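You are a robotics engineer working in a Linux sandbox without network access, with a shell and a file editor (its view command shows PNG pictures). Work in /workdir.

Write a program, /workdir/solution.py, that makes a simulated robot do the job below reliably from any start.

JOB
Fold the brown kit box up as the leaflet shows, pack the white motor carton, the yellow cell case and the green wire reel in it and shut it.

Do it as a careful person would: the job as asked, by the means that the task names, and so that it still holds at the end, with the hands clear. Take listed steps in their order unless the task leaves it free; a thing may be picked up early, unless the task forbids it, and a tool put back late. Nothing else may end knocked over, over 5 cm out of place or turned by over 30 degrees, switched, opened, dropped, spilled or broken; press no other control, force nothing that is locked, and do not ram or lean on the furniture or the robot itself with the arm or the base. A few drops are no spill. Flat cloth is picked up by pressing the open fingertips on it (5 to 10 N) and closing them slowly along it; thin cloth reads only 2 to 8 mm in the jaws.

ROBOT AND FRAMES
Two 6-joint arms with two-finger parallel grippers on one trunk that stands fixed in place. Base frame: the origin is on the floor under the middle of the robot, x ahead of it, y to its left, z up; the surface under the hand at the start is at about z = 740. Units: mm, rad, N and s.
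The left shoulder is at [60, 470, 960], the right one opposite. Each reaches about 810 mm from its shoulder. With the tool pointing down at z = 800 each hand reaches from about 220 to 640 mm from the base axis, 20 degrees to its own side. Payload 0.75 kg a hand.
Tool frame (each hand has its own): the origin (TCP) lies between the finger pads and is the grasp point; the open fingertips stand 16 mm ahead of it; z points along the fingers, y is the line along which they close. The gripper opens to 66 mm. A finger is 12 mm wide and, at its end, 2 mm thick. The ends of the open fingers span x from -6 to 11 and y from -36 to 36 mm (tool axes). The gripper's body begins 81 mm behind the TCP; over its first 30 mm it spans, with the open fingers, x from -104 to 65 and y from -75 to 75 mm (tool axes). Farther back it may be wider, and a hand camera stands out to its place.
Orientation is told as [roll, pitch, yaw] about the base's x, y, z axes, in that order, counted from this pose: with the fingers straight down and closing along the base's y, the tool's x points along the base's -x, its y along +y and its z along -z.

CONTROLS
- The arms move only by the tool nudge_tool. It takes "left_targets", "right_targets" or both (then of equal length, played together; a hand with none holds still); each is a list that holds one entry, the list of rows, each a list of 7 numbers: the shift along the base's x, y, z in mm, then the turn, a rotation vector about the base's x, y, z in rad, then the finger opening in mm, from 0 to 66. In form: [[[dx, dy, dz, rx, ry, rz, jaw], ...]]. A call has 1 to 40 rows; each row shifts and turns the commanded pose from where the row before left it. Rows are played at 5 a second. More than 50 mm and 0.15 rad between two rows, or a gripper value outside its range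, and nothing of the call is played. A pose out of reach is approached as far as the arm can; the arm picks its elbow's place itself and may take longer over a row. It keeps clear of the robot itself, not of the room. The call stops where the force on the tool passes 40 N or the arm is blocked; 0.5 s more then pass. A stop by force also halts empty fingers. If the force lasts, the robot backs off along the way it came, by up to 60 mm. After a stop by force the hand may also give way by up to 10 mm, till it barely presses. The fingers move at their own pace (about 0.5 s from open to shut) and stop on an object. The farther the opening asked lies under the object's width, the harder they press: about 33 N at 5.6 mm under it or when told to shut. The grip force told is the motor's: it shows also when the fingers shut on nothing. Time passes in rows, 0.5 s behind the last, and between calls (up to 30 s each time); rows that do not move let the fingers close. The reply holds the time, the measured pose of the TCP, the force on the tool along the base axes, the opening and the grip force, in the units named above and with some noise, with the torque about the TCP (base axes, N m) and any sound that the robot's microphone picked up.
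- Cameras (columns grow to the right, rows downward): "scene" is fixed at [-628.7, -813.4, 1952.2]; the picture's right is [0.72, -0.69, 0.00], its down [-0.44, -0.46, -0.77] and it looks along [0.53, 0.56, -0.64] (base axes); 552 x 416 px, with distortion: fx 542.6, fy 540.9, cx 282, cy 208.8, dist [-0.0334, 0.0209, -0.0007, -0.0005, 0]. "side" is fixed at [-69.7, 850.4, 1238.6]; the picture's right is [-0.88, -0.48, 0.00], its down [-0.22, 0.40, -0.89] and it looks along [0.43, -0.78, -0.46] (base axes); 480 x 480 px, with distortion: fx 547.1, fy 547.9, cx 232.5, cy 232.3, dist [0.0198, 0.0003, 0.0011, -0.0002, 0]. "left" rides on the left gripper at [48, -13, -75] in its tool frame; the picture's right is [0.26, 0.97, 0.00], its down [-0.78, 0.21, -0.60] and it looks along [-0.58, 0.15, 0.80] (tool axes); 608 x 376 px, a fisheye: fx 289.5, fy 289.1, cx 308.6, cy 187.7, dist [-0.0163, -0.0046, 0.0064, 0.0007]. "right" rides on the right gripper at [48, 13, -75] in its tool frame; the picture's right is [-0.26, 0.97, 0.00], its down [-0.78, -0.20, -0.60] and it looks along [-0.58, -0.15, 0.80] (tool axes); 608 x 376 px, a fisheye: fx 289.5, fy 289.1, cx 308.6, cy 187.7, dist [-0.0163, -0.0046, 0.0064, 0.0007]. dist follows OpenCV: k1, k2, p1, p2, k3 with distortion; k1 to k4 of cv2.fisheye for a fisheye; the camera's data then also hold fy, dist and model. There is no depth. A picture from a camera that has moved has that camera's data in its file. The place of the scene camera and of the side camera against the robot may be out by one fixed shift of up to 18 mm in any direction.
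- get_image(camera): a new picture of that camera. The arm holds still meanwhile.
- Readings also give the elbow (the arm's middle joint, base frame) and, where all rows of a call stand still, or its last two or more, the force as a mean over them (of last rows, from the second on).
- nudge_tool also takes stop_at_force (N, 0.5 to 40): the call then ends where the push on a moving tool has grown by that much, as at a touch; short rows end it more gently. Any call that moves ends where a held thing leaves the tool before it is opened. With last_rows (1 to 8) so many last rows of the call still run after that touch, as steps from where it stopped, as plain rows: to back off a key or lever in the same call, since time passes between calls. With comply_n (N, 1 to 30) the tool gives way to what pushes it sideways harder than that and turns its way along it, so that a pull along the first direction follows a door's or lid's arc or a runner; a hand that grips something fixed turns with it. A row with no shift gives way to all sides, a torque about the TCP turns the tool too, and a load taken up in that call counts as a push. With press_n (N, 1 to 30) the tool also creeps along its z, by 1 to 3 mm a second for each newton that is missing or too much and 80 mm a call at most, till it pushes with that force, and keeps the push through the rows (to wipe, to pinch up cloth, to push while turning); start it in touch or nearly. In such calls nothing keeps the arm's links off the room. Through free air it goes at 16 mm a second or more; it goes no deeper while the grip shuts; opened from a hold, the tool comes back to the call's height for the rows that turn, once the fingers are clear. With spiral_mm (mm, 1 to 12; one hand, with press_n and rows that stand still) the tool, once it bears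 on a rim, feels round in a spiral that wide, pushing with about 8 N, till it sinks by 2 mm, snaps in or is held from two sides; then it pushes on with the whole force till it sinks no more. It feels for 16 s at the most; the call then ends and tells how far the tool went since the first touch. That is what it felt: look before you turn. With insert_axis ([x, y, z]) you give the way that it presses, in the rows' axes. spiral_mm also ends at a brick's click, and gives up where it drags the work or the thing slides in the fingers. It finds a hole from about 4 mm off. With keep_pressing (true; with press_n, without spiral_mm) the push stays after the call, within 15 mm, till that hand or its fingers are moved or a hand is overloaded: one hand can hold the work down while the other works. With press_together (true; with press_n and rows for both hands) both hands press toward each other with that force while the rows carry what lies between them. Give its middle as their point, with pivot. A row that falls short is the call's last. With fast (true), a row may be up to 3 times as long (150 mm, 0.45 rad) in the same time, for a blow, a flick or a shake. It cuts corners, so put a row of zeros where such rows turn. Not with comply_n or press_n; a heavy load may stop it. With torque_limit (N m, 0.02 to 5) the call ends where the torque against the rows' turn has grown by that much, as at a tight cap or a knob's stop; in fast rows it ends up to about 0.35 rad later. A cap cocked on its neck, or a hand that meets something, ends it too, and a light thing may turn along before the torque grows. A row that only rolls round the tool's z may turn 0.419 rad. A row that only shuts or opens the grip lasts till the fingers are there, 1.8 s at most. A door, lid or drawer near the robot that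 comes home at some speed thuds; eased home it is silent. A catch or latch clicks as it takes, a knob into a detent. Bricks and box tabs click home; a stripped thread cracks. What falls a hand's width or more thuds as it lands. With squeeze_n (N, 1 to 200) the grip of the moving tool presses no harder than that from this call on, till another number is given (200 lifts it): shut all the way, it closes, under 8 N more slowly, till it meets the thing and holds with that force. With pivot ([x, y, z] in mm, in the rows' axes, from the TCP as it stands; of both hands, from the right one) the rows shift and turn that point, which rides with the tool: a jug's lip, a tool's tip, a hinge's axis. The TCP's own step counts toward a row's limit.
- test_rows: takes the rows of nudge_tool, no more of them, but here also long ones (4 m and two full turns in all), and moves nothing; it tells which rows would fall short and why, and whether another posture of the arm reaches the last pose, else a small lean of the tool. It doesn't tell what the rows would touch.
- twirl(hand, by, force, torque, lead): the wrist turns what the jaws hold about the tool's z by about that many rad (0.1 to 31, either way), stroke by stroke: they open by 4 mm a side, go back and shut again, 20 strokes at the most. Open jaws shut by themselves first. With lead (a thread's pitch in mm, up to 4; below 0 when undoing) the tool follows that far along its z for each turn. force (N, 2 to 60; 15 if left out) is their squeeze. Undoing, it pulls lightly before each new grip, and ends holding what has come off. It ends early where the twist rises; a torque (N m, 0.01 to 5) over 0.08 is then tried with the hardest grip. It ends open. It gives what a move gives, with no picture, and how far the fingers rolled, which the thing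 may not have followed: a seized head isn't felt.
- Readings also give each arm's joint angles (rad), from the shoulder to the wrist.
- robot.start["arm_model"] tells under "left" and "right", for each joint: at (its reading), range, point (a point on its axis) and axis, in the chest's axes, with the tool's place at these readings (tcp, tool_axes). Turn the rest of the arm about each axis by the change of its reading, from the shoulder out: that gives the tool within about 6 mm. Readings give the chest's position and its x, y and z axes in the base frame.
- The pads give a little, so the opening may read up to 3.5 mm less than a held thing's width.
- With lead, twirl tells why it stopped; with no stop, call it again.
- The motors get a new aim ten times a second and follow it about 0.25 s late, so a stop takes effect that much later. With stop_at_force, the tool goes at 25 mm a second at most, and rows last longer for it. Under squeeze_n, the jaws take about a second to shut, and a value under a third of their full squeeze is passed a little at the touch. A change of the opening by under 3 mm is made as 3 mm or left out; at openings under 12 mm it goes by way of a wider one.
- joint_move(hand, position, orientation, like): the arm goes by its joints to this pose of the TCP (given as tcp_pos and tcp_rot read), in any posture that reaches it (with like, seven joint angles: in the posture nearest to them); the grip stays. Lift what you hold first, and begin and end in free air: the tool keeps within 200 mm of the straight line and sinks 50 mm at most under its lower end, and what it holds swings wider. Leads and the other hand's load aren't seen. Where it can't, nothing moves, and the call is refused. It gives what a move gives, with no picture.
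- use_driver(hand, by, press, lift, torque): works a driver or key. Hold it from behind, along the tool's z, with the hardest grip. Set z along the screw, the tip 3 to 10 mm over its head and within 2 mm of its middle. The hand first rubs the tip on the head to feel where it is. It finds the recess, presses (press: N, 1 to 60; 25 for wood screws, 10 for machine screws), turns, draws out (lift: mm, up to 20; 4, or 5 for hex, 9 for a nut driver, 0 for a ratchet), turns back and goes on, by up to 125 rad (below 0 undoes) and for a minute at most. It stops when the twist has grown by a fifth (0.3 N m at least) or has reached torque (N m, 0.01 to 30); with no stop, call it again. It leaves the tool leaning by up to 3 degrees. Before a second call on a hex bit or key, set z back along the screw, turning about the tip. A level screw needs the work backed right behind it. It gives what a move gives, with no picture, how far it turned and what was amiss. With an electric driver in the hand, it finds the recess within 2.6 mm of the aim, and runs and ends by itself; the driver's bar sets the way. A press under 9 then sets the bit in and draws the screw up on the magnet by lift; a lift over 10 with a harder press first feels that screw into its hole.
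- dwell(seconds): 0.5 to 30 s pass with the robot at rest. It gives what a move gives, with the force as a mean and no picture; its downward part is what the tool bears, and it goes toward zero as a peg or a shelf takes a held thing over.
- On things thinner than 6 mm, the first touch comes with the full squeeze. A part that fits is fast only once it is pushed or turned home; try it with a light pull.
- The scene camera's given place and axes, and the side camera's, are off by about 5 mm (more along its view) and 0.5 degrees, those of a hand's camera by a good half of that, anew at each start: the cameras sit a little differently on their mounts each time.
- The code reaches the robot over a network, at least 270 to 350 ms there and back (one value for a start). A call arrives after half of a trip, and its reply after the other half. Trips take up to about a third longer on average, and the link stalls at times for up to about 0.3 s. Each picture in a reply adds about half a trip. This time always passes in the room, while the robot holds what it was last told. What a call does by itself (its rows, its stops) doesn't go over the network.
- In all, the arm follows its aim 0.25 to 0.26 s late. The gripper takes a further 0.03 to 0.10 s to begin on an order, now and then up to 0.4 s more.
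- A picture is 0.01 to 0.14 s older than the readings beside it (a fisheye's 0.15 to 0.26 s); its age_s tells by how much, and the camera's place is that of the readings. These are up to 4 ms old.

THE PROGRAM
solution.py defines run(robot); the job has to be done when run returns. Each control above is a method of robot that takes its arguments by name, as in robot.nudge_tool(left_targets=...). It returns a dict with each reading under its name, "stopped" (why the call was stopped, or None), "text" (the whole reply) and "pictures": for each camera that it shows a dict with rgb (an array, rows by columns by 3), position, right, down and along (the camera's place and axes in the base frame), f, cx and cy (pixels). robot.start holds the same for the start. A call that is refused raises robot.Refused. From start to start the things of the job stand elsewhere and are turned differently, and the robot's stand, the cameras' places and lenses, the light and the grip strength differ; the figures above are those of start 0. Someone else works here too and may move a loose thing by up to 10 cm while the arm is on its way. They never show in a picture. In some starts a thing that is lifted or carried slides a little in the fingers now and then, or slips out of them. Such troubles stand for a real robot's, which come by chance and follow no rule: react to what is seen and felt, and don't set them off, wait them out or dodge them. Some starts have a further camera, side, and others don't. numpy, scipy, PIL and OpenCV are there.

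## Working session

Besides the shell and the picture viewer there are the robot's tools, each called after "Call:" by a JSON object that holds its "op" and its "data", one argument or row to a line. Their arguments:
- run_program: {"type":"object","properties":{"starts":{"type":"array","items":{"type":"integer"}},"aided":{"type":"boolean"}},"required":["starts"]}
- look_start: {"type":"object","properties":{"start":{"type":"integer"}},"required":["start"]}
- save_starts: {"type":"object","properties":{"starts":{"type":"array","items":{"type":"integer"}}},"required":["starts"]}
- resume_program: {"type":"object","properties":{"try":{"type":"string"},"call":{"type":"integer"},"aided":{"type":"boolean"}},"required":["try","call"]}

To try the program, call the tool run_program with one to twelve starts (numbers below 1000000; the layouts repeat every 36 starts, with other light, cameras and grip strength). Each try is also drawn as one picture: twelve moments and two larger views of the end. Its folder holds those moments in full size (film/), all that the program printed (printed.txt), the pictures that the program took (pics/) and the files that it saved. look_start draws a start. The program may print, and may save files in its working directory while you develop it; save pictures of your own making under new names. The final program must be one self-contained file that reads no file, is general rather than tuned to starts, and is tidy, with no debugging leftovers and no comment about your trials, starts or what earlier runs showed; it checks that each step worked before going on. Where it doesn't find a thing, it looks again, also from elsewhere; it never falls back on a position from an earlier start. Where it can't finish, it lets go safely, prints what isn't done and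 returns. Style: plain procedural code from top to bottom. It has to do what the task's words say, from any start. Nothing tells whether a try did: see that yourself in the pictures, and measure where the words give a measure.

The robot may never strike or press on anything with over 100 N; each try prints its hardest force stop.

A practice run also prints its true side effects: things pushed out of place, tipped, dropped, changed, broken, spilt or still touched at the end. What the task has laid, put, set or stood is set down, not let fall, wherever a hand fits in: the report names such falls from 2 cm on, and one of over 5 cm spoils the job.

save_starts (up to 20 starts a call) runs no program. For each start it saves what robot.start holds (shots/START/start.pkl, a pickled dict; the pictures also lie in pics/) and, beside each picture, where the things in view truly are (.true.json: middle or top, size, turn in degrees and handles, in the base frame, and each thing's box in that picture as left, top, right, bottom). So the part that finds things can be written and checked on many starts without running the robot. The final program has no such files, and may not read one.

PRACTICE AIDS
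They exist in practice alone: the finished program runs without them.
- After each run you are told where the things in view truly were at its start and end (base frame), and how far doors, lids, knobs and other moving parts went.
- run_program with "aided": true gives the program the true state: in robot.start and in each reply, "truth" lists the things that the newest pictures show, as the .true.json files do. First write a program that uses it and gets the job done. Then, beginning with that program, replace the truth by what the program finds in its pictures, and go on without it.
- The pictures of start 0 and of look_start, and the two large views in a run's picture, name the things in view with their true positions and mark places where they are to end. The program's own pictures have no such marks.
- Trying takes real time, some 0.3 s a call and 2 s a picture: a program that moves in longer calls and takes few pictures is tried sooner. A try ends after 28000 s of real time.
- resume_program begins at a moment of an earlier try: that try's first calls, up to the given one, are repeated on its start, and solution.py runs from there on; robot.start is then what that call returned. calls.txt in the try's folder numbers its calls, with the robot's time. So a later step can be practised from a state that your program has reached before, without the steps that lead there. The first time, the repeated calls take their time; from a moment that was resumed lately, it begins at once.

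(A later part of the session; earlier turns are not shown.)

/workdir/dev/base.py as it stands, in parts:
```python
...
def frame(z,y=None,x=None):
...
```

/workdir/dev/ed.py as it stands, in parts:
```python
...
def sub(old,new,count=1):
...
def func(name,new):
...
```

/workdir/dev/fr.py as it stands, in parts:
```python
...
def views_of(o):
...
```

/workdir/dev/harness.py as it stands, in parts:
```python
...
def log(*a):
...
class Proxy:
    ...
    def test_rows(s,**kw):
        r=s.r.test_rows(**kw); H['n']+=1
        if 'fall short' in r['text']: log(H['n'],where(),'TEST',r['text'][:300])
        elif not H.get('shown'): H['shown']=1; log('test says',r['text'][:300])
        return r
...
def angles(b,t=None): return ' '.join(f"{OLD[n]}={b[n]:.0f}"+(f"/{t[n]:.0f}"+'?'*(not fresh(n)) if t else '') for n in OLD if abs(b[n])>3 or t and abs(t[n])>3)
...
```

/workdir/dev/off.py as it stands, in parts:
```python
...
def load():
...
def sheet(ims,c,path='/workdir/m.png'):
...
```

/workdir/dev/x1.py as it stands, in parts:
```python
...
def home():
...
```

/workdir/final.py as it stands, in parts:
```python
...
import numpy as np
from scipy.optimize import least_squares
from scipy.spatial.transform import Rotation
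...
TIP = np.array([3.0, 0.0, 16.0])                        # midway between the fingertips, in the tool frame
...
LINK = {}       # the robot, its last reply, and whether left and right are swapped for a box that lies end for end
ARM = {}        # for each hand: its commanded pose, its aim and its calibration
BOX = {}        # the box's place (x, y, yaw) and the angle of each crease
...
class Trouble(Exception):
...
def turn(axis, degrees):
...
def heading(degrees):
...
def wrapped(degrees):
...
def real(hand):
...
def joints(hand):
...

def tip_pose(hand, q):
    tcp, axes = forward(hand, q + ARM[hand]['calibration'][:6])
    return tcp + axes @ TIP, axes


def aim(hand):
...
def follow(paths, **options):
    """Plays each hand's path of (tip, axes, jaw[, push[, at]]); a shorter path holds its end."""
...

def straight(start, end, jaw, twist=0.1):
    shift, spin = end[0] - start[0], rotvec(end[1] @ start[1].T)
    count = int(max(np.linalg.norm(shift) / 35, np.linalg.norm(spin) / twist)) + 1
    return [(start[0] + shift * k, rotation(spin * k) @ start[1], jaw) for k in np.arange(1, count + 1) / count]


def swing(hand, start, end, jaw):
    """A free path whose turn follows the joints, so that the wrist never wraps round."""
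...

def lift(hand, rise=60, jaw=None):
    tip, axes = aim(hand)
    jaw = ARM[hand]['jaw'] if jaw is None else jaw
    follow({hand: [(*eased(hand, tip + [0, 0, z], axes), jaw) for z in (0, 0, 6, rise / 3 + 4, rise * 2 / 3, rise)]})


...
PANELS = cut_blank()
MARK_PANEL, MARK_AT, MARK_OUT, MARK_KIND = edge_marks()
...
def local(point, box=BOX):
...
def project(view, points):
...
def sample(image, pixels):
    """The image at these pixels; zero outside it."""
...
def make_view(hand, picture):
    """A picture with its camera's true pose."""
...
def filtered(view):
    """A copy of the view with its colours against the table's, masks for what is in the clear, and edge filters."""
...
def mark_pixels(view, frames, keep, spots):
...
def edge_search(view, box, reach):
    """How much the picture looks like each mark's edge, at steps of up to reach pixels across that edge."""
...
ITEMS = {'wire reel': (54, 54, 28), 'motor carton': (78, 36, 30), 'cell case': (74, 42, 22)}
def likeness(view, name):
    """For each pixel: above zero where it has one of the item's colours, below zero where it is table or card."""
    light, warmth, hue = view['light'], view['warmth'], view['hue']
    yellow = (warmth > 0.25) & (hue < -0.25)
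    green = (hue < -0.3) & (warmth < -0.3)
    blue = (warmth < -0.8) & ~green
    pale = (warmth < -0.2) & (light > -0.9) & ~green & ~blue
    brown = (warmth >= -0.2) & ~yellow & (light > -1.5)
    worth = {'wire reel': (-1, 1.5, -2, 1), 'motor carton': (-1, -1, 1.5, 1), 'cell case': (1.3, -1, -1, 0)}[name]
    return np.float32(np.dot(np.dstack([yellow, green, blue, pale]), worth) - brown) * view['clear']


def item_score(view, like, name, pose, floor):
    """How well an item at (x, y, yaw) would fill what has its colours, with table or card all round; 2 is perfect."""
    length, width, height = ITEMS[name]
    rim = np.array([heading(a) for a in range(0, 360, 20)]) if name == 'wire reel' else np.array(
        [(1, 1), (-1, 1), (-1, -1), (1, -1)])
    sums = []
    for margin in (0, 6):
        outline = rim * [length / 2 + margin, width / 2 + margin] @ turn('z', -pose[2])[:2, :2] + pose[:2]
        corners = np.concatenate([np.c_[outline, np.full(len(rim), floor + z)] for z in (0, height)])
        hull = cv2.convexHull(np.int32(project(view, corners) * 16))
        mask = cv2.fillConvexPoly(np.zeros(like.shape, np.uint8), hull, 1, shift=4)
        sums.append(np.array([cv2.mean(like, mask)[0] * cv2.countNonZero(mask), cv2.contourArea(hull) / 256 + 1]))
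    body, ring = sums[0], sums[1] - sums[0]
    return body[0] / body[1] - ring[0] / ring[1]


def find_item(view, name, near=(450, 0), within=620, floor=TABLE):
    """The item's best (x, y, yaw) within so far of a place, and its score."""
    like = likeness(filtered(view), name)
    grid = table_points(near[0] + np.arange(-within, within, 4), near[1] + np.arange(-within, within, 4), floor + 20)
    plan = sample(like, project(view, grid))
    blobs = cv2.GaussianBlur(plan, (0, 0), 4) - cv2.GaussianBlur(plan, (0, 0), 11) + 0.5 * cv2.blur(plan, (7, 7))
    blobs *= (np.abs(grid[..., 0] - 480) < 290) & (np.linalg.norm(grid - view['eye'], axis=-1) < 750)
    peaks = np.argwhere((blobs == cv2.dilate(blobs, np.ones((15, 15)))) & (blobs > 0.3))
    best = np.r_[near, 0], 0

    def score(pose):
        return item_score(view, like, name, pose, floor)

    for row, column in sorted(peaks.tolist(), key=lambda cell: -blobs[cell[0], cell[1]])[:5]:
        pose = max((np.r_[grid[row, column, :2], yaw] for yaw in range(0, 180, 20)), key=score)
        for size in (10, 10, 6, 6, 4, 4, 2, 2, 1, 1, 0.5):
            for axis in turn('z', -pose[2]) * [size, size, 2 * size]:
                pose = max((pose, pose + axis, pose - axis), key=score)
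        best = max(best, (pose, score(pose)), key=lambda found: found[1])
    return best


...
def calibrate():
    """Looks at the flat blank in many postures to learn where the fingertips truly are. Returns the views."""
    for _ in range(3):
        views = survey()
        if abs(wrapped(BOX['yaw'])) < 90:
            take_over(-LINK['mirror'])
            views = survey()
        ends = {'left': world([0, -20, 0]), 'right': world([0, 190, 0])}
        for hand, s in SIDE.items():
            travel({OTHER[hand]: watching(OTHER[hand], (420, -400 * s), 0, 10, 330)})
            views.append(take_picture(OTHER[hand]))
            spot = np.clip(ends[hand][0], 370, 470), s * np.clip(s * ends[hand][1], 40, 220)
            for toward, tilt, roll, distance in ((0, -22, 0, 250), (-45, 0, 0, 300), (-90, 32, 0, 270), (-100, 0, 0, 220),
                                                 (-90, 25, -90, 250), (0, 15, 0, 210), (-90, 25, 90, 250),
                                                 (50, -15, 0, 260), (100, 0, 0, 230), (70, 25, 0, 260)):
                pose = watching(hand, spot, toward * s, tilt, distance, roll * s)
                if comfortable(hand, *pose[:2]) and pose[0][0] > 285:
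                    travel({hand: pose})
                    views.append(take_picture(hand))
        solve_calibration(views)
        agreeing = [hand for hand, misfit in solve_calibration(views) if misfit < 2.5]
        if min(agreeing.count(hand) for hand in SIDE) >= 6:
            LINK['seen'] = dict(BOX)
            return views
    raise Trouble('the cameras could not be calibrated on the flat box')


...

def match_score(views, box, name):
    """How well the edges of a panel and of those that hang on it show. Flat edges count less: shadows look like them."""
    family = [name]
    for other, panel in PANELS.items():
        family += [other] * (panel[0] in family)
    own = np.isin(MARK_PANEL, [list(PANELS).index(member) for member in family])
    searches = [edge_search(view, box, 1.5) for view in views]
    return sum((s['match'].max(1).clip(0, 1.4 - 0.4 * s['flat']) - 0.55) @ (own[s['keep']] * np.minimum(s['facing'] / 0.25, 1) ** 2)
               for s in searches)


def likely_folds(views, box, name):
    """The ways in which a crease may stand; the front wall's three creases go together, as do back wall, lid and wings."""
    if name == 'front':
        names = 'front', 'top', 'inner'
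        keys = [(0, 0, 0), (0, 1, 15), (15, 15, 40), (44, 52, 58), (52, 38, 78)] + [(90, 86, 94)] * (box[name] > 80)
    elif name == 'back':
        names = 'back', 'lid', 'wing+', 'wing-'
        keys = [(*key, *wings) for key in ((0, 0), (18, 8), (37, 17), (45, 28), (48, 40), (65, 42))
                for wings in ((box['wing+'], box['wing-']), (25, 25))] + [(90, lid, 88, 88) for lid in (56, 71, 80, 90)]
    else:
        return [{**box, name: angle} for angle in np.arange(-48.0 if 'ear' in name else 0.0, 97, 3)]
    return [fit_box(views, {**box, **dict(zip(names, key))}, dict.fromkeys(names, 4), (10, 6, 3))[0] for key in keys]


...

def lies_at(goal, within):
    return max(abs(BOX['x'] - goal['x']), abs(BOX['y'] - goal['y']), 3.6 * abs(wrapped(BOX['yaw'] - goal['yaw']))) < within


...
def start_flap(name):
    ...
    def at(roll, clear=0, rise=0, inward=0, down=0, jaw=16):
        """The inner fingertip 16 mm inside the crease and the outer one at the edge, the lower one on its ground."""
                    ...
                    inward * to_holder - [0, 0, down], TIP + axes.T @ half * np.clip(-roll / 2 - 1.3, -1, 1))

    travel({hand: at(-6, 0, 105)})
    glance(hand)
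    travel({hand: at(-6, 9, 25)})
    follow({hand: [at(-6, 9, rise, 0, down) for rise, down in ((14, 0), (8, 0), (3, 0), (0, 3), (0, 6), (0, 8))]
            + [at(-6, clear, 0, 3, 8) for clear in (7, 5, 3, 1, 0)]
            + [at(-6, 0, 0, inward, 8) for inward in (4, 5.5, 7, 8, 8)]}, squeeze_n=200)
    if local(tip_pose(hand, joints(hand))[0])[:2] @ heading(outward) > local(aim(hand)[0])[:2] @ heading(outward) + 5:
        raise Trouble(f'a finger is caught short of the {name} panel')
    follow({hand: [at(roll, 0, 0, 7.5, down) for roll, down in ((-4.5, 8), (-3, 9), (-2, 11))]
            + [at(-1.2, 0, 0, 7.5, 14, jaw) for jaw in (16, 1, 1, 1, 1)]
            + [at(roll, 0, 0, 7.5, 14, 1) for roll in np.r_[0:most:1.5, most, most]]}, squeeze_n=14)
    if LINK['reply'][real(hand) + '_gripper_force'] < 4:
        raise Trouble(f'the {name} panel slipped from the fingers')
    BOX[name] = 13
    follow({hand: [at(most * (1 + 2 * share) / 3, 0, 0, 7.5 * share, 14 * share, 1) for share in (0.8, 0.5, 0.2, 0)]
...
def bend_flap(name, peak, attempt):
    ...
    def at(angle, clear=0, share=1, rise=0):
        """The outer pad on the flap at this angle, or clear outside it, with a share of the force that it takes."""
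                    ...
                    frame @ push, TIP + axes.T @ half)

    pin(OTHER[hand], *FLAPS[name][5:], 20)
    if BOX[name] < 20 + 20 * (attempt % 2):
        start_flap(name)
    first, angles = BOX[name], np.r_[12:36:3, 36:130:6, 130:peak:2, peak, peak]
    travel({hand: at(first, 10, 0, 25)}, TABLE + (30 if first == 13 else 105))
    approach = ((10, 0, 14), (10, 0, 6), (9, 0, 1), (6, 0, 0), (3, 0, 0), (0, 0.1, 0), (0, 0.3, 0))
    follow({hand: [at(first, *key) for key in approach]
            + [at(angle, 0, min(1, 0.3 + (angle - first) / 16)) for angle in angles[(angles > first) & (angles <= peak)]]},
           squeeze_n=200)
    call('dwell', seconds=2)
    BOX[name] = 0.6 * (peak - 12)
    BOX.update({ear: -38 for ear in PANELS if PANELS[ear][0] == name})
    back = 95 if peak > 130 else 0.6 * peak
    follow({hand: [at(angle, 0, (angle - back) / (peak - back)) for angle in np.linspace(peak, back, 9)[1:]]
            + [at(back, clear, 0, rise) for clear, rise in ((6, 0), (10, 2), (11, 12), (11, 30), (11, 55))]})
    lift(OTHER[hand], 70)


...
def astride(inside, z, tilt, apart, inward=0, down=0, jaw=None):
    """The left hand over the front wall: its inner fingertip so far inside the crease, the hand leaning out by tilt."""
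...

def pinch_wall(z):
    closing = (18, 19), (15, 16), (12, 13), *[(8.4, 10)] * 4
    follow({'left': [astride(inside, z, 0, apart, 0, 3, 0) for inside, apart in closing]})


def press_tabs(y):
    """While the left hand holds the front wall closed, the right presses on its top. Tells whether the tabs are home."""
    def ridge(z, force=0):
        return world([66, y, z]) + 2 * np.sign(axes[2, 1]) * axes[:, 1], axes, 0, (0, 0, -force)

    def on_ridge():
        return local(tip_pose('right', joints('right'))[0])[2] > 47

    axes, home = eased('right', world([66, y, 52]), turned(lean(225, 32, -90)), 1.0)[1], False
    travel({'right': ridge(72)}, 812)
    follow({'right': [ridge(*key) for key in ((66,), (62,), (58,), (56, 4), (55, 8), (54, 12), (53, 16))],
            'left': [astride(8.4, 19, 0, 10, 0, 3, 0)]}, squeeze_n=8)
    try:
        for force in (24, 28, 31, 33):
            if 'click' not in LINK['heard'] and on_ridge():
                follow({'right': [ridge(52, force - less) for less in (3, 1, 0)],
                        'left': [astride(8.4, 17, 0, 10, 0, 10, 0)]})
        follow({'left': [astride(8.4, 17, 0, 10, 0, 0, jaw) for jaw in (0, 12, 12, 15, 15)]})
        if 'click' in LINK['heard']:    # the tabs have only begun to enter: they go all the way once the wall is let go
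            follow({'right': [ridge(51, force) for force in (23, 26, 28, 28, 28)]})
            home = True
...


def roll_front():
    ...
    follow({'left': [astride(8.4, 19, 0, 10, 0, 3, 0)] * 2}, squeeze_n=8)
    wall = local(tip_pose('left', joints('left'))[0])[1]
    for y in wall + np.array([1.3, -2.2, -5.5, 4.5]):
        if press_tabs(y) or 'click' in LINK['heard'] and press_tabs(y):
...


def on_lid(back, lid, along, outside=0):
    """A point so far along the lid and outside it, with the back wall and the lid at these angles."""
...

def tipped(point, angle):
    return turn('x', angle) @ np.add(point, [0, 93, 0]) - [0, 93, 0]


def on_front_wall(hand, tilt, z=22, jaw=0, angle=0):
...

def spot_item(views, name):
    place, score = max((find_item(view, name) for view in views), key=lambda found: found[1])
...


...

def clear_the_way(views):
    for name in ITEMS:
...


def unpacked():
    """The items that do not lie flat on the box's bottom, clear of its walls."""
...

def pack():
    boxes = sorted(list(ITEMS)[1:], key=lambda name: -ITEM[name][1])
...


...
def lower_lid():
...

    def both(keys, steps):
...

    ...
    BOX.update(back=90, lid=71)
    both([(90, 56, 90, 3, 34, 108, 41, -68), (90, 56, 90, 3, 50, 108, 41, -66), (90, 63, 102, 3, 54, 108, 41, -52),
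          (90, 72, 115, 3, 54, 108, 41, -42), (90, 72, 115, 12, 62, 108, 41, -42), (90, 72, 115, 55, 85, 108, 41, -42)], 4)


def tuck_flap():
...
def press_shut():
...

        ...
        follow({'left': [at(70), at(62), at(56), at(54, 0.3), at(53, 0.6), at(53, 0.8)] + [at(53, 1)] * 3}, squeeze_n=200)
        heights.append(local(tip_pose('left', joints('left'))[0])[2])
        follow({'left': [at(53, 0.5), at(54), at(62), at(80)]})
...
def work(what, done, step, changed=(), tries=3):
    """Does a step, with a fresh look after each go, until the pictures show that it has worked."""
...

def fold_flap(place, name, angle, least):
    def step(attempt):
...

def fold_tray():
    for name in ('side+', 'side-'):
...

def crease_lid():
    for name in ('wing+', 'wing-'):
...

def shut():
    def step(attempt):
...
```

```bash
cd /workdir/dev; cat > /tmp/e.py <<'E'
from ed import *
sub("[(90, 86, 94)] * (box[name] > 80)","[(90, 86, 94)]")
sub("keys = [(0, 0, 0), (0, 1, 15), (15, 15, 40), (44, 52, 58), (52, 38, 78)] + [(90, 86, 94)]","keys = [(0, 0, 0), (0, 1, 15), (15, 15, 40), (44, 52, 58), (52, 38, 78), (90, 86, 94)]")
func('match_score','''
def match_score(views, box, name):
    """How well the edges of a panel and of those that hang on it show.

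    Flat edges count less, as shadows look like them; so does a closed front wall, which the bare ears resemble.
    """
    family, score = [name], 0
    for other, panel in PANELS.items():
        family += [other] * (panel[0] in family)
    own = np.isin(MARK_PANEL, [list(PANELS).index(member) for member in family])
    for view in views:
        search = edge_search(view, box, 1.5)
        matches = search['match'].max(1).clip(0, 1.4 - 0.4 * search['flat']) - 0.55
        score += matches @ (own[search['keep']] * np.minimum(search['facing'] / 0.25, 1) ** 2)
    return score * (0.4 if name == 'front' and box[name] > 80 else 1)
''')
sub("""    def on_ridge():
        return local(tip_pose('right', joints('right'))[0])[2] > 47

""","")
sub("""    try:
        for force in (24, 28, 31, 33):
            if 'click' not in LINK['heard'] and on_ridge():""","""    top = height('right')
    try:
        for force in (24, 28, 31, 33):
            if 'click' not in LINK['heard'] and height('right') > 46:""")
sub("""        follow({'left': [astride(8.4, 17, 0, 10, 0, 0, jaw) for jaw in (0, 12, 12, 15, 15)]})
        if 'click' in LINK['heard']:    # the tabs have only begun to enter: they go all the way once the wall is let go
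""","""        entered = 'click' in LINK['heard'] or 46 < height('right') < top - 2.8
        follow({'left': [astride(8.4, 17, 0, 10, 0, 0, jaw) for jaw in (0, 12, 12, 15, 15)]})
        if entered:     # the tabs go all the way only once the wall is let go
""")
sub("""def lies_at(goal, within):""","""def fingertips(hand):
    \"\"\"Where they are, in the box frame.\"\"\"
    return local(tip_pose(hand, joints(hand))[0])


def lies_at(goal, within):""")
sub("top = height('right')","top = fingertips('right')[2]")
sub("and height('right') > 46:","and fingertips('right')[2] > 46:")
sub("46 < height('right') < top - 2.8","46 < fingertips('right')[2] < top - 2.8")
sub("local(tip_pose(hand, joints(hand))[0])[:2] @ heading(outward) > local(aim(hand)[0])[:2] @ heading(outward) + 5","(fingertips(hand) - local(aim(hand)[0]))[:2] @ heading(outward) > 5")
sub("wall = local(tip_pose('left', joints('left'))[0])[1]\n    for y in wall + np.array","for y in fingertips('left')[1] + np.array")
sub("heights.append(local(tip_pose('left', joints('left'))[0])[2])","heights.append(fingertips('left')[2])")
E
PYTHONPATH=. python /tmp/e.py; python -c "import off; off.load()"
python - <<'P'
import re
s=open('/workdir/dev/harness.py').read()
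s=s.replace("r=s.r.test_rows(**kw); H['n']+=1\n","r=s.r.test_rows(**kw); H['n']+=1\n        if r.get('heard'): log(H['n'],'HEARD in test',r['heard'])\n")
open('/workdir/dev/harness.py','w').write(s)
P
cat > /tmp/c.py <<'E'
import pickle,glob,numpy as np,off,cv2
F=off.load()
rec=pickle.load(open('/workdir/runs/112_start3/rec.pkl','rb')); ims=[]; br={h:-9 for h in F.SIDE}; tb={}
for x in rec:
    if x['kind']!='pic': continue
    st=x['st']; F.LINK['mirror']=st['mirror']; h=x['cam']
    for g in F.SIDE: F.ARM[g]=dict(st['ARM'][g],brightest=br[g]); F.ARM[g].update(tb.get(g,{}))
    p=dict(x['pic']); p['rgb']=cv2.imdecode(p['rgb'],1); v=F.make_view(h,p); f=F.filtered(v); br[h]=F.ARM[h]['brightest']; tb[h]={'table':F.ARM[h]['table']}
    if h=='right':
        u=F.project(v,np.array([417,-436,762.])); 
        if 0<u[0]<608 and 0<u[1]<376:
            pl,s=F.find_item(v,'cell case'); c,r=np.int32(u); print(x['n'],u,pl,round(s,2),[f[k][r-3:r+4,c-3:c+4].mean().round(2) for k in('light','warmth','hue')],p['rgb'][r,c],F.ARM[h]['table']); ims.append(p['rgb'][::-1,::-1,::-1])
off.sheet(ims[-4:],2)
E
PYTHONPATH=.:$PYTHONPATH python /tmp/c.py
```

```text
4 [159.76 158.79] [ 371.9  -400.88   52.  ] 1.62 [np.float32(0.2), np.float32(-0.01), np.float32(-0.01)] [215 187 141] [ 4.99  0.44 -0.13]
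7 [286.01  87.51] [ 425.66 -406.43  136.  ] 0.83 [np.float32(-0.29), np.float32(0.96), np.float32(-0.81)] [187 146  37] [ 4.99  0.44 -0.13]
43 [ 64.82 199.79] [ 403.07 -396.55  101.  ] 0.88 [np.float32(0.22), np.float32(-0.01), np.float32(-0.01)] [213 183 136] [ 4.99  0.44 -0.13]
46 [48.84  3.39] [ 553.49 -153.95   20.  ] 0.57 [np.float32(-0.76), np.float32(0.06), np.float32(0.01)] [146 126  95] [ 4.99  0.44 -0.13]
55 [ 27.61 279.79] [ 381.74 -419.72   56.  ] 0.87 [np.float32(0.22), np.float32(-0.02), np.float32(-0.02)] [218 191 140] [ 4.99  0.44 -0.13]
58 [ 58.67 211.29] [ 363.36 -381.3   168.  ] 1.12 [np.float32(0.1), np.float32(0.0), np.float32(-0.02)] [197 170 127] [ 4.99  0.44 -0.13]
64 [229.97 333.02] [ 388.36 -403.65   76.  ] 0.9 [np.float32(0.09), np.float32(-0.0), np.float32(-0.02)] [192 165 121] [ 4.99  0.44 -0.13]
67 [431.45 296.92] [ 376.06 -383.21   60.  ] 1.44 [np.float32(-0.06), np.float32(-0.01), np.float32(-0.01)] [161 140 104] [ 4.99  0.44 -0.13]
70 [309.84 241.86] [ 367.28 -341.27   28.  ] 1.04 [np.float32(0.11), np.float32(-0.03), np.float32(-0.0)] [196 170 130] [ 4.99  0.44 -0.13]
74 [280.15 120.37] [ 430.18 -435.63  140.  ] 0.88 [np.float32(0.35), np.float32(-0.27), np.float32(0.03)] [243 242 233] [ 4.99  0.44 -0.13]
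78 [240.13  22.38] [ 423.   -428.66  120.  ] 0.63 [np.float32(0.29), np.float32(-0.24), np.float32(0.01)] [229 226 212] [ 4.99  0.44 -0.13]
82 [303.43 106.05] [ 410.25 -418.82  144.  ] 0.87 [np.float32(0.18), np.float32(-0.21), np.float32(-0.01)] [207 204 192] [ 4.99  0.44 -0.13]
86 [153.11 133.11] [ 416.17 -426.64  148.  ] 0.96 [np.float32(0.38), np.float32(-0.19), np.float32(-0.02)] [255 255 242] [ 4.99  0.44 -0.13]
```

View /workdir/m.png

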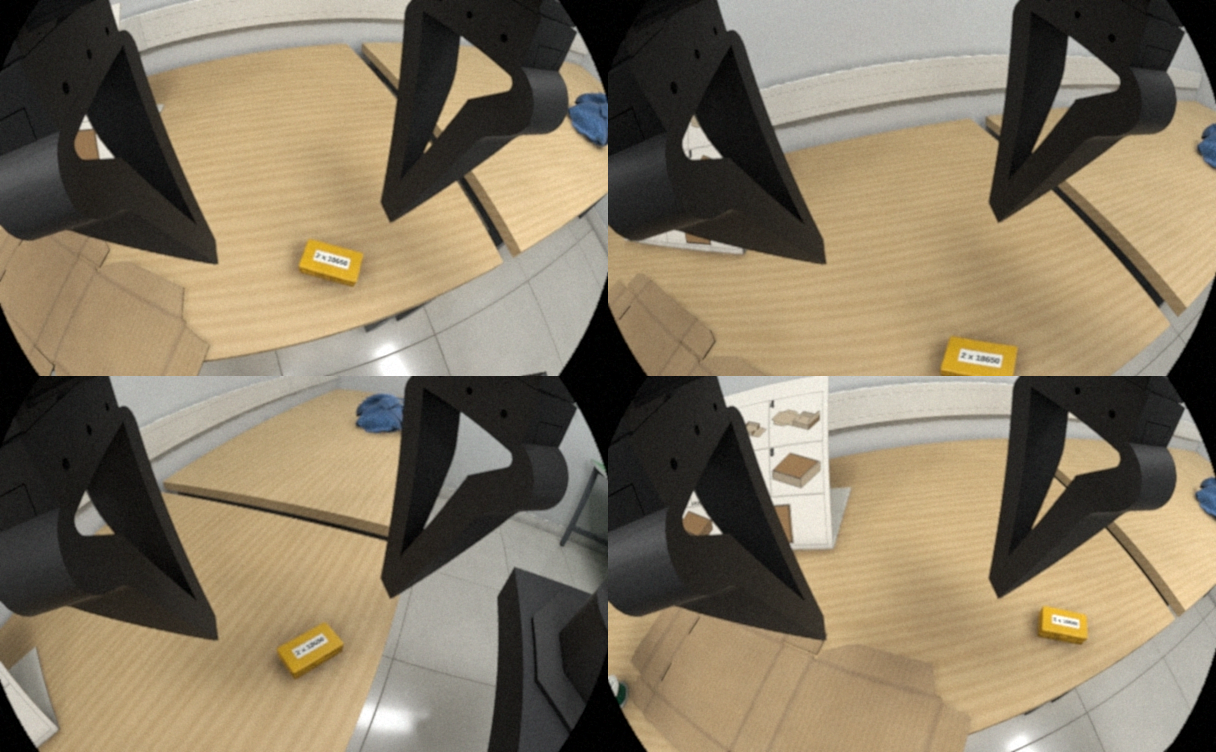

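```bash
cd /workdir/dev; cat >> /tmp/c.py <<'E'
ims=[]
for x in rec:
    if x['kind']=='pic' and x['n'] in(74,82):
        p=dict(x['pic']); p['rgb']=cv2.imdecode(p['rgb'],1); v=F.make_view('right',p); f=F.filtered(v); L=F.likeness(f,'cell case')
        for t in ([417,-436,57],[425,-436,57],[425,-430,57]): print(F.item_score(v,L,'cell case',np.array(t,float),740))
        im=cv2.cvtColor(np.uint8((L+1)*100),cv2.COLOR_GRAY2BGR)
        for a in(-1,1):
            for b in(-1,1):
                u=F.project(v,F.turn('z',57)@[37*a,21*b,0]+[417,-436,762]); cv2.circle(im,tuple(np.int32(u)),2,(0,0,255),-1)
        ims.append(im[::-1,::-1])
off.sheet(ims,2)
E
PYTHONPATH=.:$PYTHONPATH python /tmp/c.py | tail -6; sh l.sh 112/3 "CAL|left|right" | cut -c1-200
```

```text
0.9480100471924329
0.2796273556199365
0.3424156179997145
0.9931321712210593
0.2434773388570445
0.3098809884864238
== 112_start3
70 CAL 24 l1.1 r1.1 l0.6 l0.8 l1.5 l0.7 l1.4 l0.9 l0.8 l1.1 l0.6 l1.9 r1.2 r1.1 r0.9 r1 r1.1 r1.3 r0.9 r0.7 r1.3 err [-7.9 -2.6 0.1]
    left [10.6 7.5 -6 -15.1 35.4 -12.8] [-2.5 -0.6 -0.1] [2 -4.8 -5.9]
    right [25.8 11.9 -6.4 -79.9 30.5 -50.4] [3.3 2.2 -3.6] [-0.8 -2.6 4.3]
70 CAL 24 l1.2 r1 r2.6 l0.6 l0.8 l1.6 l0.8 l1.4 l0.9 l0.8 l1.2 l0.7 l2 r1 r1 r0.9 r1 r1.1 r1.2 r0.9 r0.8 r0.7 r1.3 err [-8.2 -3 0.1]
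    left [11.5 7.7 -6.3 -15 35.4 -11.6] [-2.5 -0.6 -0.1] [2.1 -4.8 -5.9]
    right [25.7 10.8 -4.6 -79.9 30.3 -50.7] [3.4 2.2 -3.6] [-0.4 -3 4.4]
```

View /workdir/m.png

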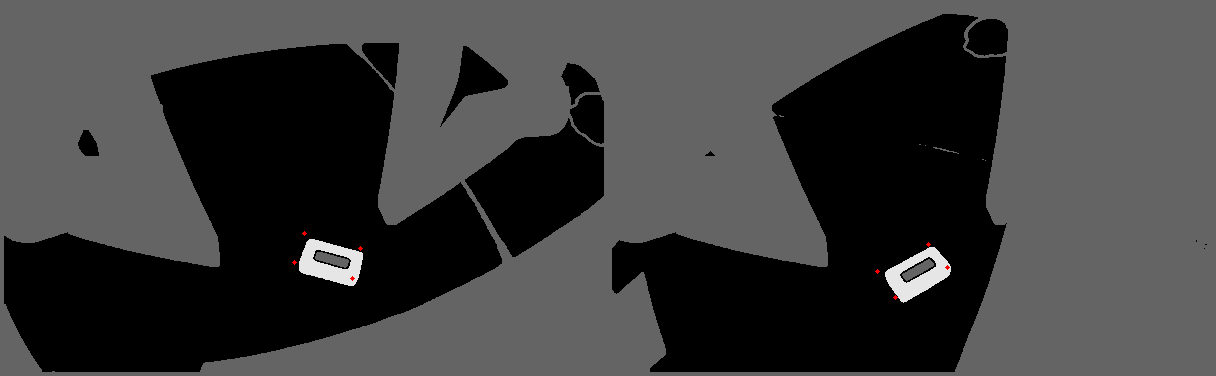

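```bash
cd /workdir/dev; cp ../final.py /tmp/old_final.py; cat > /tmp/e.py <<'E'
from ed import *
sub("""        hull = cv2.convexHull(np.int32(project(view, corners) * 16))
        mask = cv2.fillConvexPoly(np.zeros(like.shape, np.uint8), hull, 1, shift=4)
        sums.append(np.array([cv2.mean(like, mask)[0] * cv2.countNonZero(mask), cv2.contourArea(hull) / 256 + 1]))
""","""        pixels = project(view, corners)
        (left, top), (right, bottom) = np.int32([pixels.min(0), pixels.max(0) + 2]).clip(0)
        hull, part = cv2.convexHull(np.int32((pixels - [left, top]) * 16)), like[top:bottom, left:right]
        inside = (part * cv2.fillConvexPoly(np.zeros_like(part), hull, 1, shift=4)).sum() if part.size else 0
        sums.append(np.array([inside, cv2.contourArea(hull) / 256 + 1]))
""")
sub("""        pose = max((np.r_[grid[row, column, :2], yaw] for yaw in range(0, 180, 20)), key=score)
""","""        starts = product((-16, 0, 16), (-16, 0, 16), (0,) if name == 'wire reel' else range(0, 180, 20))
        pose = max((np.r_[grid[row, column, :2], 0] + start for start in starts), key=score)
""")
E
PYTHONPATH=. python /tmp/e.py; python -c "import off; off.load()"
cat > it.py <<'E'
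"""item finding, old against new, on recorded pictures: python it.py run-glob..."""
import pickle,glob,sys,types,time,numpy as np,off,cv2,collections
F=off.load(); O=types.ModuleType('o'); exec(open('/tmp/old_final.py').read(),O.__dict__); O.ARM=F.ARM; O.LINK=F.LINK; O.BOX=F.BOX
R=collections.defaultdict(list); T={F:0,O:0}
for f in sorted(sum((glob.glob(f'/workdir/runs/{a}/rec.pkl') for a in sys.argv[1:]),[])):
    rec=pickle.load(open(f,'rb')); pics=[x for x in rec if x['kind']=='pic' and x['cam']!='scene']; marks=[x for x in rec if x['kind']=='mark']; m=pics[-1]['st']['mirror']; pics=[x for x in pics if x['st']['mirror']==m]
    F.LINK['mirror']=m; last=pics[-1]['st']; o=last['off']
    for g in F.SIDE: F.ARM[g]=dict(last['ARM'][g],brightest=-9)
    def view(x):
        h=F.real(x['cam']); F.ARM[h]['q']=x['st']['ARM'][h]['q']; p=dict(x['pic']); p['rgb']=cv2.imdecode(p['rgb'],1); return F.make_view(h,p)
    for x in pics[:26]: F.filtered(view(x))
    for x in pics[:30:2]+pics[30::6]:
        v=view(x); cl=F.filtered(v)['clear']
        for n,t in x['items'].items():
            if t is None or t[3]>760 or x['st']['BOX'].get('back',0)>20: continue
            c=np.r_[t[:2]+o,760]; u=F.project(v,c+[[0,0,0],[40,0,0],[-40,0,0],[0,40,0],[0,-40,0]])
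            if F.sample(cl,u).min()<.9 or np.linalg.norm(c-v['eye'])>520: continue
            r=[]
            for M in (O,F):
                t0=time.time(); p,s=M.find_item(v,n); T[M]+=time.time()-t0; r+=[s,np.linalg.norm(p[:2]-c[:2]),0 if n=='wire reel' else abs((p[2]-t[2]+90)%180-90)]
            R[n].append(r)
            if r[3]<1.5 or r[4]>12 or r[5]>12: print(f.split('/')[3],x['n'],n,np.array(r))
for n,r in R.items():
    r=np.array(r); print(n,len(r),'found old/new',(r[:,0]>1.5).sum(),(r[:,3]>1.5).sum(),'median',np.median(r,0))
print(T.values())
E
python it.py '112_start[0-4]' '112_start35' '106_start2[27]' 2>&1 | tail -30
```

```text
106_start22 55 cell case [ 1.43 14.2  57.    1.45 11.01 53.  ]
112_start0 67 cell case [ 1.5  12.23 45.    1.47 12.6  45.  ]
112_start1 61 cell case [ 1.06 13.24 85.    1.27 13.43 53.  ]
112_start3 67 cell case [ 1.41  8.21 25.    1.41  8.21 25.  ]
motor carton 21 found old/new 21 21 median [1.91 3.4  1.   1.91 3.68 1.  ]
cell case 24 found old/new 15 20 median [ 1.59  6.06 15.    1.88  3.74  1.  ]
wire reel 30 found old/new 30 30 median [2.04 1.94 0.   2.04 1.96 0.  ]
dict_values([11.501872062683105, 14.709594249725342])
```

```bash
cd /workdir/dev; cat > /tmp/e.py <<'E'
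from ed import *
sub("    yellow = (warmth > 0.25) & (hue < -0.25)\n","    yellow = binary_fill_holes((warmth > 0.25) & (hue < -0.25))     # the cell case with its label\n")
sub("from scipy.optimize","from scipy.ndimage import binary_fill_holes\nfrom scipy.optimize")
E
PYTHONPATH=. python /tmp/e.py; python -c "import off; off.load()"; sed -i 's/pics\[:30:2\]+pics\[30::6\]/pics[:30]+pics[30::4]/' it.py; (python it.py '112_start*' > /tmp/a.txt 2>&1 &  python it.py '106_start*' '099_start[45]*' > /tmp/b.txt 2>&1; wait); cat /tmp/a.txt /tmp/b.txt | tail -40
```

```text
112_start31 64 cell case [ 1.69  5.03  6.    1.28  8.71 33.  ]
wire reel 61 found old/new 61 61 median [2.04 2.42 0.   2.04 2.34 0.  ]
motor carton 54 found old/new 53 54 median [1.98 3.22 1.   1.98 3.33 1.  ]
cell case 71 found old/new 38 70 median [1.55 5.28 7.   2.21 2.77 1.  ]
dict_values([28.570801496505737, 35.32300901412964])
106_start35 219 cell case [ 1.05 24.86 81.    1.55  9.   39.  ]
cell case 81 found old/new 51 81 median [1.83 4.71 2.   2.21 2.44 1.  ]
motor carton 72 found old/new 70 72 median [1.98 3.18 1.   1.98 3.18 1.  ]
wire reel 78 found old/new 78 78 median [2.04 1.84 0.   2.04 1.85 0.  ]
dict_values([35.663856506347656, 44.099777936935425])
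```

```bash
cd /workdir; for r in 31 5; do n=$(grep "stopped in" runs/112_start$r/log.txt | head -1 | cut -d' ' -f1); W=200 sh dev/l.sh 112/$r "^[0-9]" $((n-17)) $((n+16)) | sed 's/call:[0-9]* //' | cut -c1-150; done; W=170 sh dev/l.sh 112/0 "ITEM|g[0-9]" 71 104 | sed 's/call:[0-9]* //; s/ d\[.*F\[/ F[/' | head -16
```

```text
== 112_start31
171 l [-2.2 -24.6 70] d[-2.2 0.4 -0] r[0.3 0.4 0.5] F[-1 -0 -4] g0 | r [-1.5 209.3 68.3] d[-1.5 -0.7 -1.7] r[-0.1 0.2 0] F[0 1 -5] g0
175 LOOK () [409.3 67.4 180.6] err [3.9 -2.2 -0.7] side+=92/93 fear+=-41/-40 bear+=-40/-40
179 r [53.1 7.5 5.3] d[-0.9 -2.5 2.3] r[-0.2 0.7 0.6] F[1 -0 20] g0
182 GLANCE left moved [-0.2 1.6 0.1] err [-1 1.7 -0.6]
186 l [-102.7 -66.9 3.2] d[0.1 -0.9 -0.9] r[0.2 -0.1 0.1] F[-17 -1 7] g65.9
188 l [-102.3 -69 14] d[-2.1 -3 -2.9] r[0.4 -0.3 1] F[-1 0 0] g49.6 stopped in row 26 (right hand): force at 40 N (the readin
190 l [-102.1 -67.3 84] d[0.2 1.6 0] r[-0.2 0.3 -0.4] F[-0 0 -4] g61.6
192 r [55.6 9 75.3] d[1.3 0.3 -0.3] r[0 -0.1 -0.2] F[0 0 -4] g12
200 LOOK ('side-', 'front ear-', 'back ear-') [402.1 65.2 182.1] err [2.7 -1.9 -0.5] side+=92/86 fear+=-41/-40 bear+=-40/-40 side-=6/0?
204 r [52.4 8.3 5.1] d[-1.6 -1.7 2.1] r[0 0.9 0.7] F[-1 -2 20] g0
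== 112_start5
186 LOOK ('side+', 'front ear+', 'back ear+') [414.5 64.1 181.3] err [0.1 -0.6 -0.1] side+=93/93 fear+=-42/-40 bear+=-40/-40
190 r [54.3 7.1 5.6] d[0.3 -2.9 2.6] r[-0 0.7 0.5] F[-2 -6 20] g0
193 GLANCE left moved [0.3 -0.4 0.2] err [0.5 -1 0.2]
197 l [-103.7 -66.5 3.3] d[-0.9 -0.5 -0.8] r[0.3 -0.1 0.1] F[-19 0 6] g66
199 l [-102.9 -65.7 15.5] d[-2.7 0.3 -1.4] r[0.8 -1.8 0.7] F[5 -4 -0] g49.9 stopped in row 26 (left hand): force at 40 N (the reading
201 l [-104 -65.8 81.8] d[-1.1 -0.1 -3.6] r[-0.2 -0.1 -0.3] F[-0 -0 -5] g61.9
203 r [57.6 6.9 72.8] d[3.4 0.9 -4.7] r[0.3 -0.6 -0.2] F[-0 0 -4] g12
211 LOOK ('side-', 'front ear-', 'back ear-') [408.7 61.3 182.3] err [-0.6 -0.8 0.1] side+=93/85 fear+=-42/-40 bear+=-40/-40 side-=6/0?
== 112_start0
74 l [-112 -234.1 5.7] F[-0 1 2] g0
76 l [-113.2 -235.1 80.5] F[2 -1 -5] g12.1
83 ITEM wire reel [378.3 495 -11] 0.75 true [314 369 -102 754 0]
90 ITEM wire reel [316.7 374.9 -16] 1.97 true [314 369 -102 754 0]
94 l [-35 -238.8 8.8] F[-4 1 8] g49.6
96 l [-34.8 -239.1 23.7] F[2 -1 -7] g49.6
100 l [-152.8 -261.5 8.2] F[-2 0 7] g49.6
102 l [-154.7 -261.5 99.5] F[1 -1 -5] g62.6
```

```bash
cd /workdir; awk 'length>120 {print FILENAME": "FNR": "$0}' final.py | cut -c10-; python -m pyflakes final.py 2>&1 | head; python - <<'P'
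import ast
src=open('/workdir/final.py').read(); t=ast.parse(src)
for f in t.body:
    if isinstance(f,ast.FunctionDef):
        used=src.count(f.name)
        names={n.id for n in ast.walk(f) if isinstance(n,ast.Name)}
        un=[a.arg for a in f.args.args if a.arg not in names]
        if used<2 or un: print('UNUSED',f.name,un)
print([f.name for f in t.body if isinstance(f,ast.FunctionDef) and not ast.get_docstring(f)])
P
```

```text
 287:         path = straight(here, above, ARM[hand]['jaw']) + swing(hand, above, over, jaw) + straight(over, (tip, axes), jaw)
 547:             return np.concatenate([((mark_pixels(view, frames, s['keep'], s['spots']) - s['pixels']) * s['across']).sum(1)
 600:     starts = [{**box, 'x': box['x'] + dx, 'y': box['y'] + dy} for dx, dy in ((0, 0), (14, 0), (-14, 0), (0, 14), (0, -14))]
 751:             for toward, tilt, roll, distance in ((0, -22, 0, 250), (-45, 0, 0, 300), (-90, 32, 0, 270), (-100, 0, 0, 220),
 795:     """The ways in which a crease may stand; the front wall's three creases go together, as do back wall, lid and wings."""
 877:     return max(abs(BOX['x'] - goal['x']), abs(BOX['y'] - goal['y']), 3.6 * abs(wrapped(BOX['yaw'] - goal['yaw']))) < within
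 981:             + [at(angle, 0, min(1, 0.3 + (angle - first) / 16)) for angle in angles[(angles > first) & (angles <= peak)]]},
 1004:     follow({hand: [at(found, 56, z) for z in (55, 42, 30, 30)] + [at(first, jaw) for jaw in (50, 30, 0, 0, 0)]}, squeeze_n=200)
 1010:     follow({hand: [at(angle, 0) for angle in np.linspace(peak, 88, 9)[1:]] + [at(88, 24, z) for z in (30, 30, 45, 65, 90)]})
 1018:     return pose([-45, inside - 91.5, z] - half, axes, apart if jaw is None else jaw, (0, inward, -down), TIP + axes.T @ half)
 1027:     """While the left hand holds the front wall closed, the right presses on its top. Tells whether the tabs are home."""
 1109:     follow({hand: [on_front_wall(hand, tilt, z, jaw) for z, jaw in ((58, 36), (40, 36), (28, 34), (22, 20), *[(22, 0)] * 5)]},
 1162:     for x, y, toward, tilt in ((380, 380, 0, 0), (520, 380, 0, 18), (420, 400, 50, 10), (420, 200, 0, 5), (560, 250, -30, 25)):
 1295:         """The rear fingertip so far along the lid, outside it and to the side, the hand leaning in from its own side."""
 1298:         return pose(on_lid(back, lid, along, outside) + [s * x, 0, 0] + 30 * s * axes[:, 1], axes, 60, (-s * squeeze, 0, 0))
 1306:     both([(back, lid, 135, 13, 120, 82, 63, -94), (back, lid, 135, 13, 70, 82, 63, -94), (58, 22, 125, 13, 70, 94, 49, -88),
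 1312:           (90, 72, 115, 3, 54, 108, 41, -42), (90, 72, 115, 12, 62, 108, 41, -42), (90, 72, 115, 55, 85, 108, 41, -42)], 4)
 1340:         follow({'left': [at(70), at(62), at(56), at(54, 0.3), at(53, 0.6), at(53, 0.8)] + [at(53, 1)] * 3}, squeeze_n=200)
 1434:     work('shutting the lid', lambda: LINK['pressed'] and BOX['back'] > 80 and BOX['lid'] >= 86 and len(unpacked()) == len(ITEMS),
python3.13: No module named pyflakes
UNUSED run []
['turn', 'rotation', 'rotvec', 'unit', 'heading', 'wrapped', 'shoulder', 'forward', 'real', 'joints', 'gap', 'tip_pose', 'aim', 'straight', 'lift', 'take_picture', 'world', 'turned', 'local', 'project', 'table_points', 'mark_pixels', 'both_pictures', 'lies_at', 'pinch_wall', 'tipped', 'on_front_wall', 'take_front_wall', 'leave_front_wall', 'spot_item', 'clear_the_way', 'pack', 'fold_flap', 'fold_tray', 'crease_lid', 'shut', 'run']
```

```bash
cd /workdir/dev; cp -r ../src src_ctx17; cat > /tmp/e.py <<'E'
from ed import *
sub("""        path = straight(here, above, ARM[hand]['jaw']) + swing(hand, above, over, jaw) + straight(over, (tip, axes), jaw)
""","""        path = straight(here, above, ARM[hand]['jaw']) + swing(hand, above, over, jaw)
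        path += straight(over, (tip, axes), jaw)
""")
sub("""            return np.concatenate([((mark_pixels(view, frames, s['keep'], s['spots']) - s['pixels']) * s['across']).sum(1)
                                   for view, s in zip(views, searches)])
""","""            moved = [mark_pixels(view, frames, s['keep'], s['spots']) - s['pixels'] for view, s in zip(views, searches)]
            return np.concatenate([(by * s['across']).sum(1) for by, s in zip(moved, searches)])
""")
sub("""    starts = [{**box, 'x': box['x'] + dx, 'y': box['y'] + dy} for dx, dy in ((0, 0), (14, 0), (-14, 0), (0, 14), (0, -14))]
""","""    starts = [box] + [{**box, key: box[key] + shift} for key in 'xy' for shift in (14, -14)]
""")
sub("""            for toward, tilt, roll, distance in ((0, -22, 0, 250), (-45, 0, 0, 300), (-90, 32, 0, 270), (-100, 0, 0, 220),
                                                 (-90, 25, -90, 250), (0, 15, 0, 210), (-90, 25, 90, 250),
                                                 (50, -15, 0, 260), (100, 0, 0, 230), (70, 25, 0, 260)):
""","""            for toward, tilt, roll, distance in postures:
""")
sub("""Returns the views.\"\"\"
    for _ in range(3):
""","""Returns the views.\"\"\"
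    postures = ((0, -22, 0, 250), (-45, 0, 0, 300), (-90, 32, 0, 270), (-100, 0, 0, 220), (-90, 25, -90, 250),
                (0, 15, 0, 210), (-90, 25, 90, 250), (50, -15, 0, 260), (100, 0, 0, 230), (70, 25, 0, 260))
    for _ in range(3):
""")
sub("The ways in which a crease may stand; the front wall's three creases go together, as do back wall, lid and wings.","How a crease may stand; the front wall's three creases go together, as do back wall, lid and wings.")
func('lies_at','''
def lies_at(goal, within):
    """Whether the box lies within so many mm of a place; a degree of yaw counts as 3.6 mm."""
    errors = BOX['x'] - goal['x'], BOX['y'] - goal['y'], 3.6 * wrapped(BOX['yaw'] - goal['yaw'])
    return np.abs(errors).max() < within
''')
sub("""    follow({hand: [at(first, *key) for key in approach]
            + [at(angle, 0, min(1, 0.3 + (angle - first) / 16)) for angle in angles[(angles > first) & (angles <= peak)]]},
           squeeze_n=200)
""","""    bend = [at(angle, 0, min(1, 0.3 + (angle - first) / 16)) for angle in angles if first < angle <= peak]
    follow({hand: [at(first, *key) for key in approach] + bend}, squeeze_n=200)
""")
sub("""    follow({hand: [at(found, 56, z) for z in (55, 42, 30, 30)] + [at(first, jaw) for jaw in (50, 30, 0, 0, 0)]}, squeeze_n=200)
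""","""    follow({hand: [at(found, 56, z) for z in (55, 42, 30, 30)] + [at(first, jaw) for jaw in (50, 30, 0, 0, 0)]},
           squeeze_n=200)
""")
sub("""    follow({hand: [at(angle, 0) for angle in np.linspace(peak, 88, 9)[1:]] + [at(88, 24, z) for z in (30, 30, 45, 65, 90)]})
""","""    follow({hand: [at(angle, 0) for angle in np.linspace(peak, 88, 9)[1:]]
            + [at(88, 24, z) for z in (30, 30, 45, 65, 90)]})
""")
sub("""    return pose([-45, inside - 91.5, z] - half, axes, apart if jaw is None else jaw, (0, inward, -down), TIP + axes.T @ half)
""","""    jaw = apart if jaw is None else jaw
    return pose([-45, inside - 91.5, z] - half, axes, jaw, (0, inward, -down), TIP + axes.T @ half)
""")
sub("While the left hand holds the front wall closed, the right presses on its top. Tells whether the tabs are home.","The left hand holds the front wall closed and the right presses on its top. Tells whether the tabs went home.")
sub("""    follow({hand: [on_front_wall(hand, tilt, z, jaw) for z, jaw in ((58, 36), (40, 36), (28, 34), (22, 20), *[(22, 0)] * 5)]},
           squeeze_n=squeeze)
""","""    keys = (58, 36), (40, 36), (28, 34), (22, 20), *[(22, 0)] * 5
    follow({hand: [on_front_wall(hand, tilt, z, jaw) for z, jaw in keys]}, squeeze_n=squeeze)
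""")
sub("""    for x, y, toward, tilt in ((380, 380, 0, 0), (520, 380, 0, 18), (420, 400, 50, 10), (420, 200, 0, 5), (560, 250, -30, 25)):
""","""    places = (380, 380, 0, 0), (520, 380, 0, 18), (420, 400, 50, 10), (420, 200, 0, 5), (560, 250, -30, 25)
    for x, y, toward, tilt in places:
""")
sub("The rear fingertip so far along the lid, outside it and to the side, the hand leaning in from its own side.","The rear fingertip so far along the lid, outside it and to the side; the hand leans in from that side.")
sub("""        return pose(on_lid(back, lid, along, outside) + [s * x, 0, 0] + 30 * s * axes[:, 1], axes, 60, (-s * squeeze, 0, 0))
""","""        rear = on_lid(back, lid, along, outside) + [s * x, 0, 0]
        return pose(rear + 30 * s * axes[:, 1], axes, 60, (-s * squeeze, 0, 0))
""")
sub("""    both([(back, lid, 135, 13, 120, 82, 63, -94), (back, lid, 135, 13, 70, 82, 63, -94), (58, 22, 125, 13, 70, 94, 49, -88),
          (75, 25, 108, 6, 68, 108, 41, -86), (86, 26, 94, 3, 64, 108, 41, -72), (90, 27, 90, 3, 58, 108, 41, -68)], 4)
""","""    both([(back, lid, 135, 13, 120, 82, 63, -94), (back, lid, 135, 13, 70, 82, 63, -94),
          (58, 22, 125, 13, 70, 94, 49, -88), (75, 25, 108, 6, 68, 108, 41, -86),
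          (86, 26, 94, 3, 64, 108, 41, -72), (90, 27, 90, 3, 58, 108, 41, -68)], 4)
""")
sub("""    both([(90, 56, 90, 3, 34, 108, 41, -68), (90, 56, 90, 3, 50, 108, 41, -66), (90, 63, 102, 3, 54, 108, 41, -52),
          (90, 72, 115, 3, 54, 108, 41, -42), (90, 72, 115, 12, 62, 108, 41, -42), (90, 72, 115, 55, 85, 108, 41, -42)], 4)
""","""    both([(90, 56, 90, 3, 34, 108, 41, -68), (90, 56, 90, 3, 50, 108, 41, -66),
          (90, 63, 102, 3, 54, 108, 41, -52), (90, 72, 115, 3, 54, 108, 41, -42),
          (90, 72, 115, 12, 62, 108, 41, -42), (90, 72, 115, 55, 85, 108, 41, -42)], 4)
""")
sub("""        follow({'left': [at(70), at(62), at(56), at(54, 0.3), at(53, 0.6), at(53, 0.8)] + [at(53, 1)] * 3}, squeeze_n=200)
""","""        follow({'left': [at(70), at(62), at(56), at(54, 0.3), at(53, 0.6), at(53, 0.8)] + [at(53, 1)] * 3},
               squeeze_n=200)
""")
sub("""    work('shutting the lid', lambda: LINK['pressed'] and BOX['back'] > 80 and BOX['lid'] >= 86 and len(unpacked()) == len(ITEMS),
         step, ['back'], 9)
""","""    def is_shut():
        \"\"\"The lid lay low under the finger, it has stayed down, and it hides every item.\"\"\"
        return LINK['pressed'] and BOX['back'] > 80 and BOX['lid'] >= 86 and len(unpacked()) == len(ITEMS)

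    work('shutting the lid', is_shut, step, ['back'], 9)
""")
def doc(head,text): sub(head+"\n",head+'\n    """'+text+'"""\n')
doc("def straight(start, end, jaw, twist=0.1):","A straight path between two poses.")
doc("def lift(hand, rise=60, jaw=None):","Takes a hand straight up, after the fingers have had time to move.")
doc("def tip_pose(hand, q):","The true place of the fingertips and the tool's true axes at these joint readings.")
doc("def pinch_wall(z):","Closes the left fingers on the front wall and its inner wall at this height.")
doc("def tipped(point, angle):","A point of the tray, with the tray tipped about the foot of its front wall.")
doc("def spot_item(views, name):","Notes where an item lies, if one of the views shows it clearly.")
doc("def clear_the_way(views):","Finds the items and sets those aside that lie where the blank is to be folded.")
doc("def pack():","Sets the items side by side in the tray, looking into it after each.")
doc("def fold_flap(place, name, angle, least):","Folds a flap so that it stays near the angle, and goes on till it is seen to stand over the least.")
doc("def fold_tray():","Side walls up, ears in, and the front wall rolled over its ears and locked.")
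doc("def crease_lid():","Creases the lid's wings and flap, raises the lid and turns the tray round for packing.")
doc("def shut():","Lowers the lid with its wings inside, tucks the flap in and presses it shut.")
E
PYTHONPATH=. python /tmp/e.py; python -c "import off; off.load()"; cd ..; awk 'length>120 {print FNR": "$0}' final.py; python dev/dry.py | tail -1; cd dev; python fr.py 2>&1 | awk '{d=$4-$7; if($2=="O"){if(d>mo||!o++)mo=d} else {if(d<mc||!c++)mc=d}} END{print "closed minus open: worst open",mo,"worst closed",mc,NR}'
```

```text
ok 219 calls 569
closed minus open: worst open -30 worst closed 21 90
```

```bash
cd /workdir/dev; cat > /tmp/c.py <<'E'
import pickle,glob,numpy as np,fr
F=fr.F
for f in sorted(glob.glob('/workdir/runs/112_start*/rec.pkl')):
    rec=pickle.load(open(f,'rb')); L=[x for x in rec if x['kind']=='look' and x['changed']==('back ear-',)]
    if not L: continue
    L=L[-1]; o=dict(pics=[y for y in rec if y['kind']=='pic' and 0<=L['n']-y['n']<=6],bright=[y for y in rec if y['kind']=='mark'][0]['bright'])
    V=fr.views_of(o); G=F.likely_folds(V,L['after'],'front'); print(len(V),[round(F.match_score(V,g,'front')) for g in G],end=' ')
E
PYTHONPATH=.:$PYTHONPATH python /tmp/c.py
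```

```text
4 [97, 97, 31, 20, 24, 18] 4 [107, 106, 39, 17, 17, 22] 4 [91, 105, 43, 15, 18, 28] 4 [94, 93, 29, 15, 16, 21] 4 [91, 105, 45, 24, 25, 25] 4 [99, 99, 34, 12, 14, 27] 4 [110, 110, 45, 19, 26, 29] 4 [90, 104, 39, 15, 17, 21] 4 [106, 106, 41, 14, 20, 27] 
```

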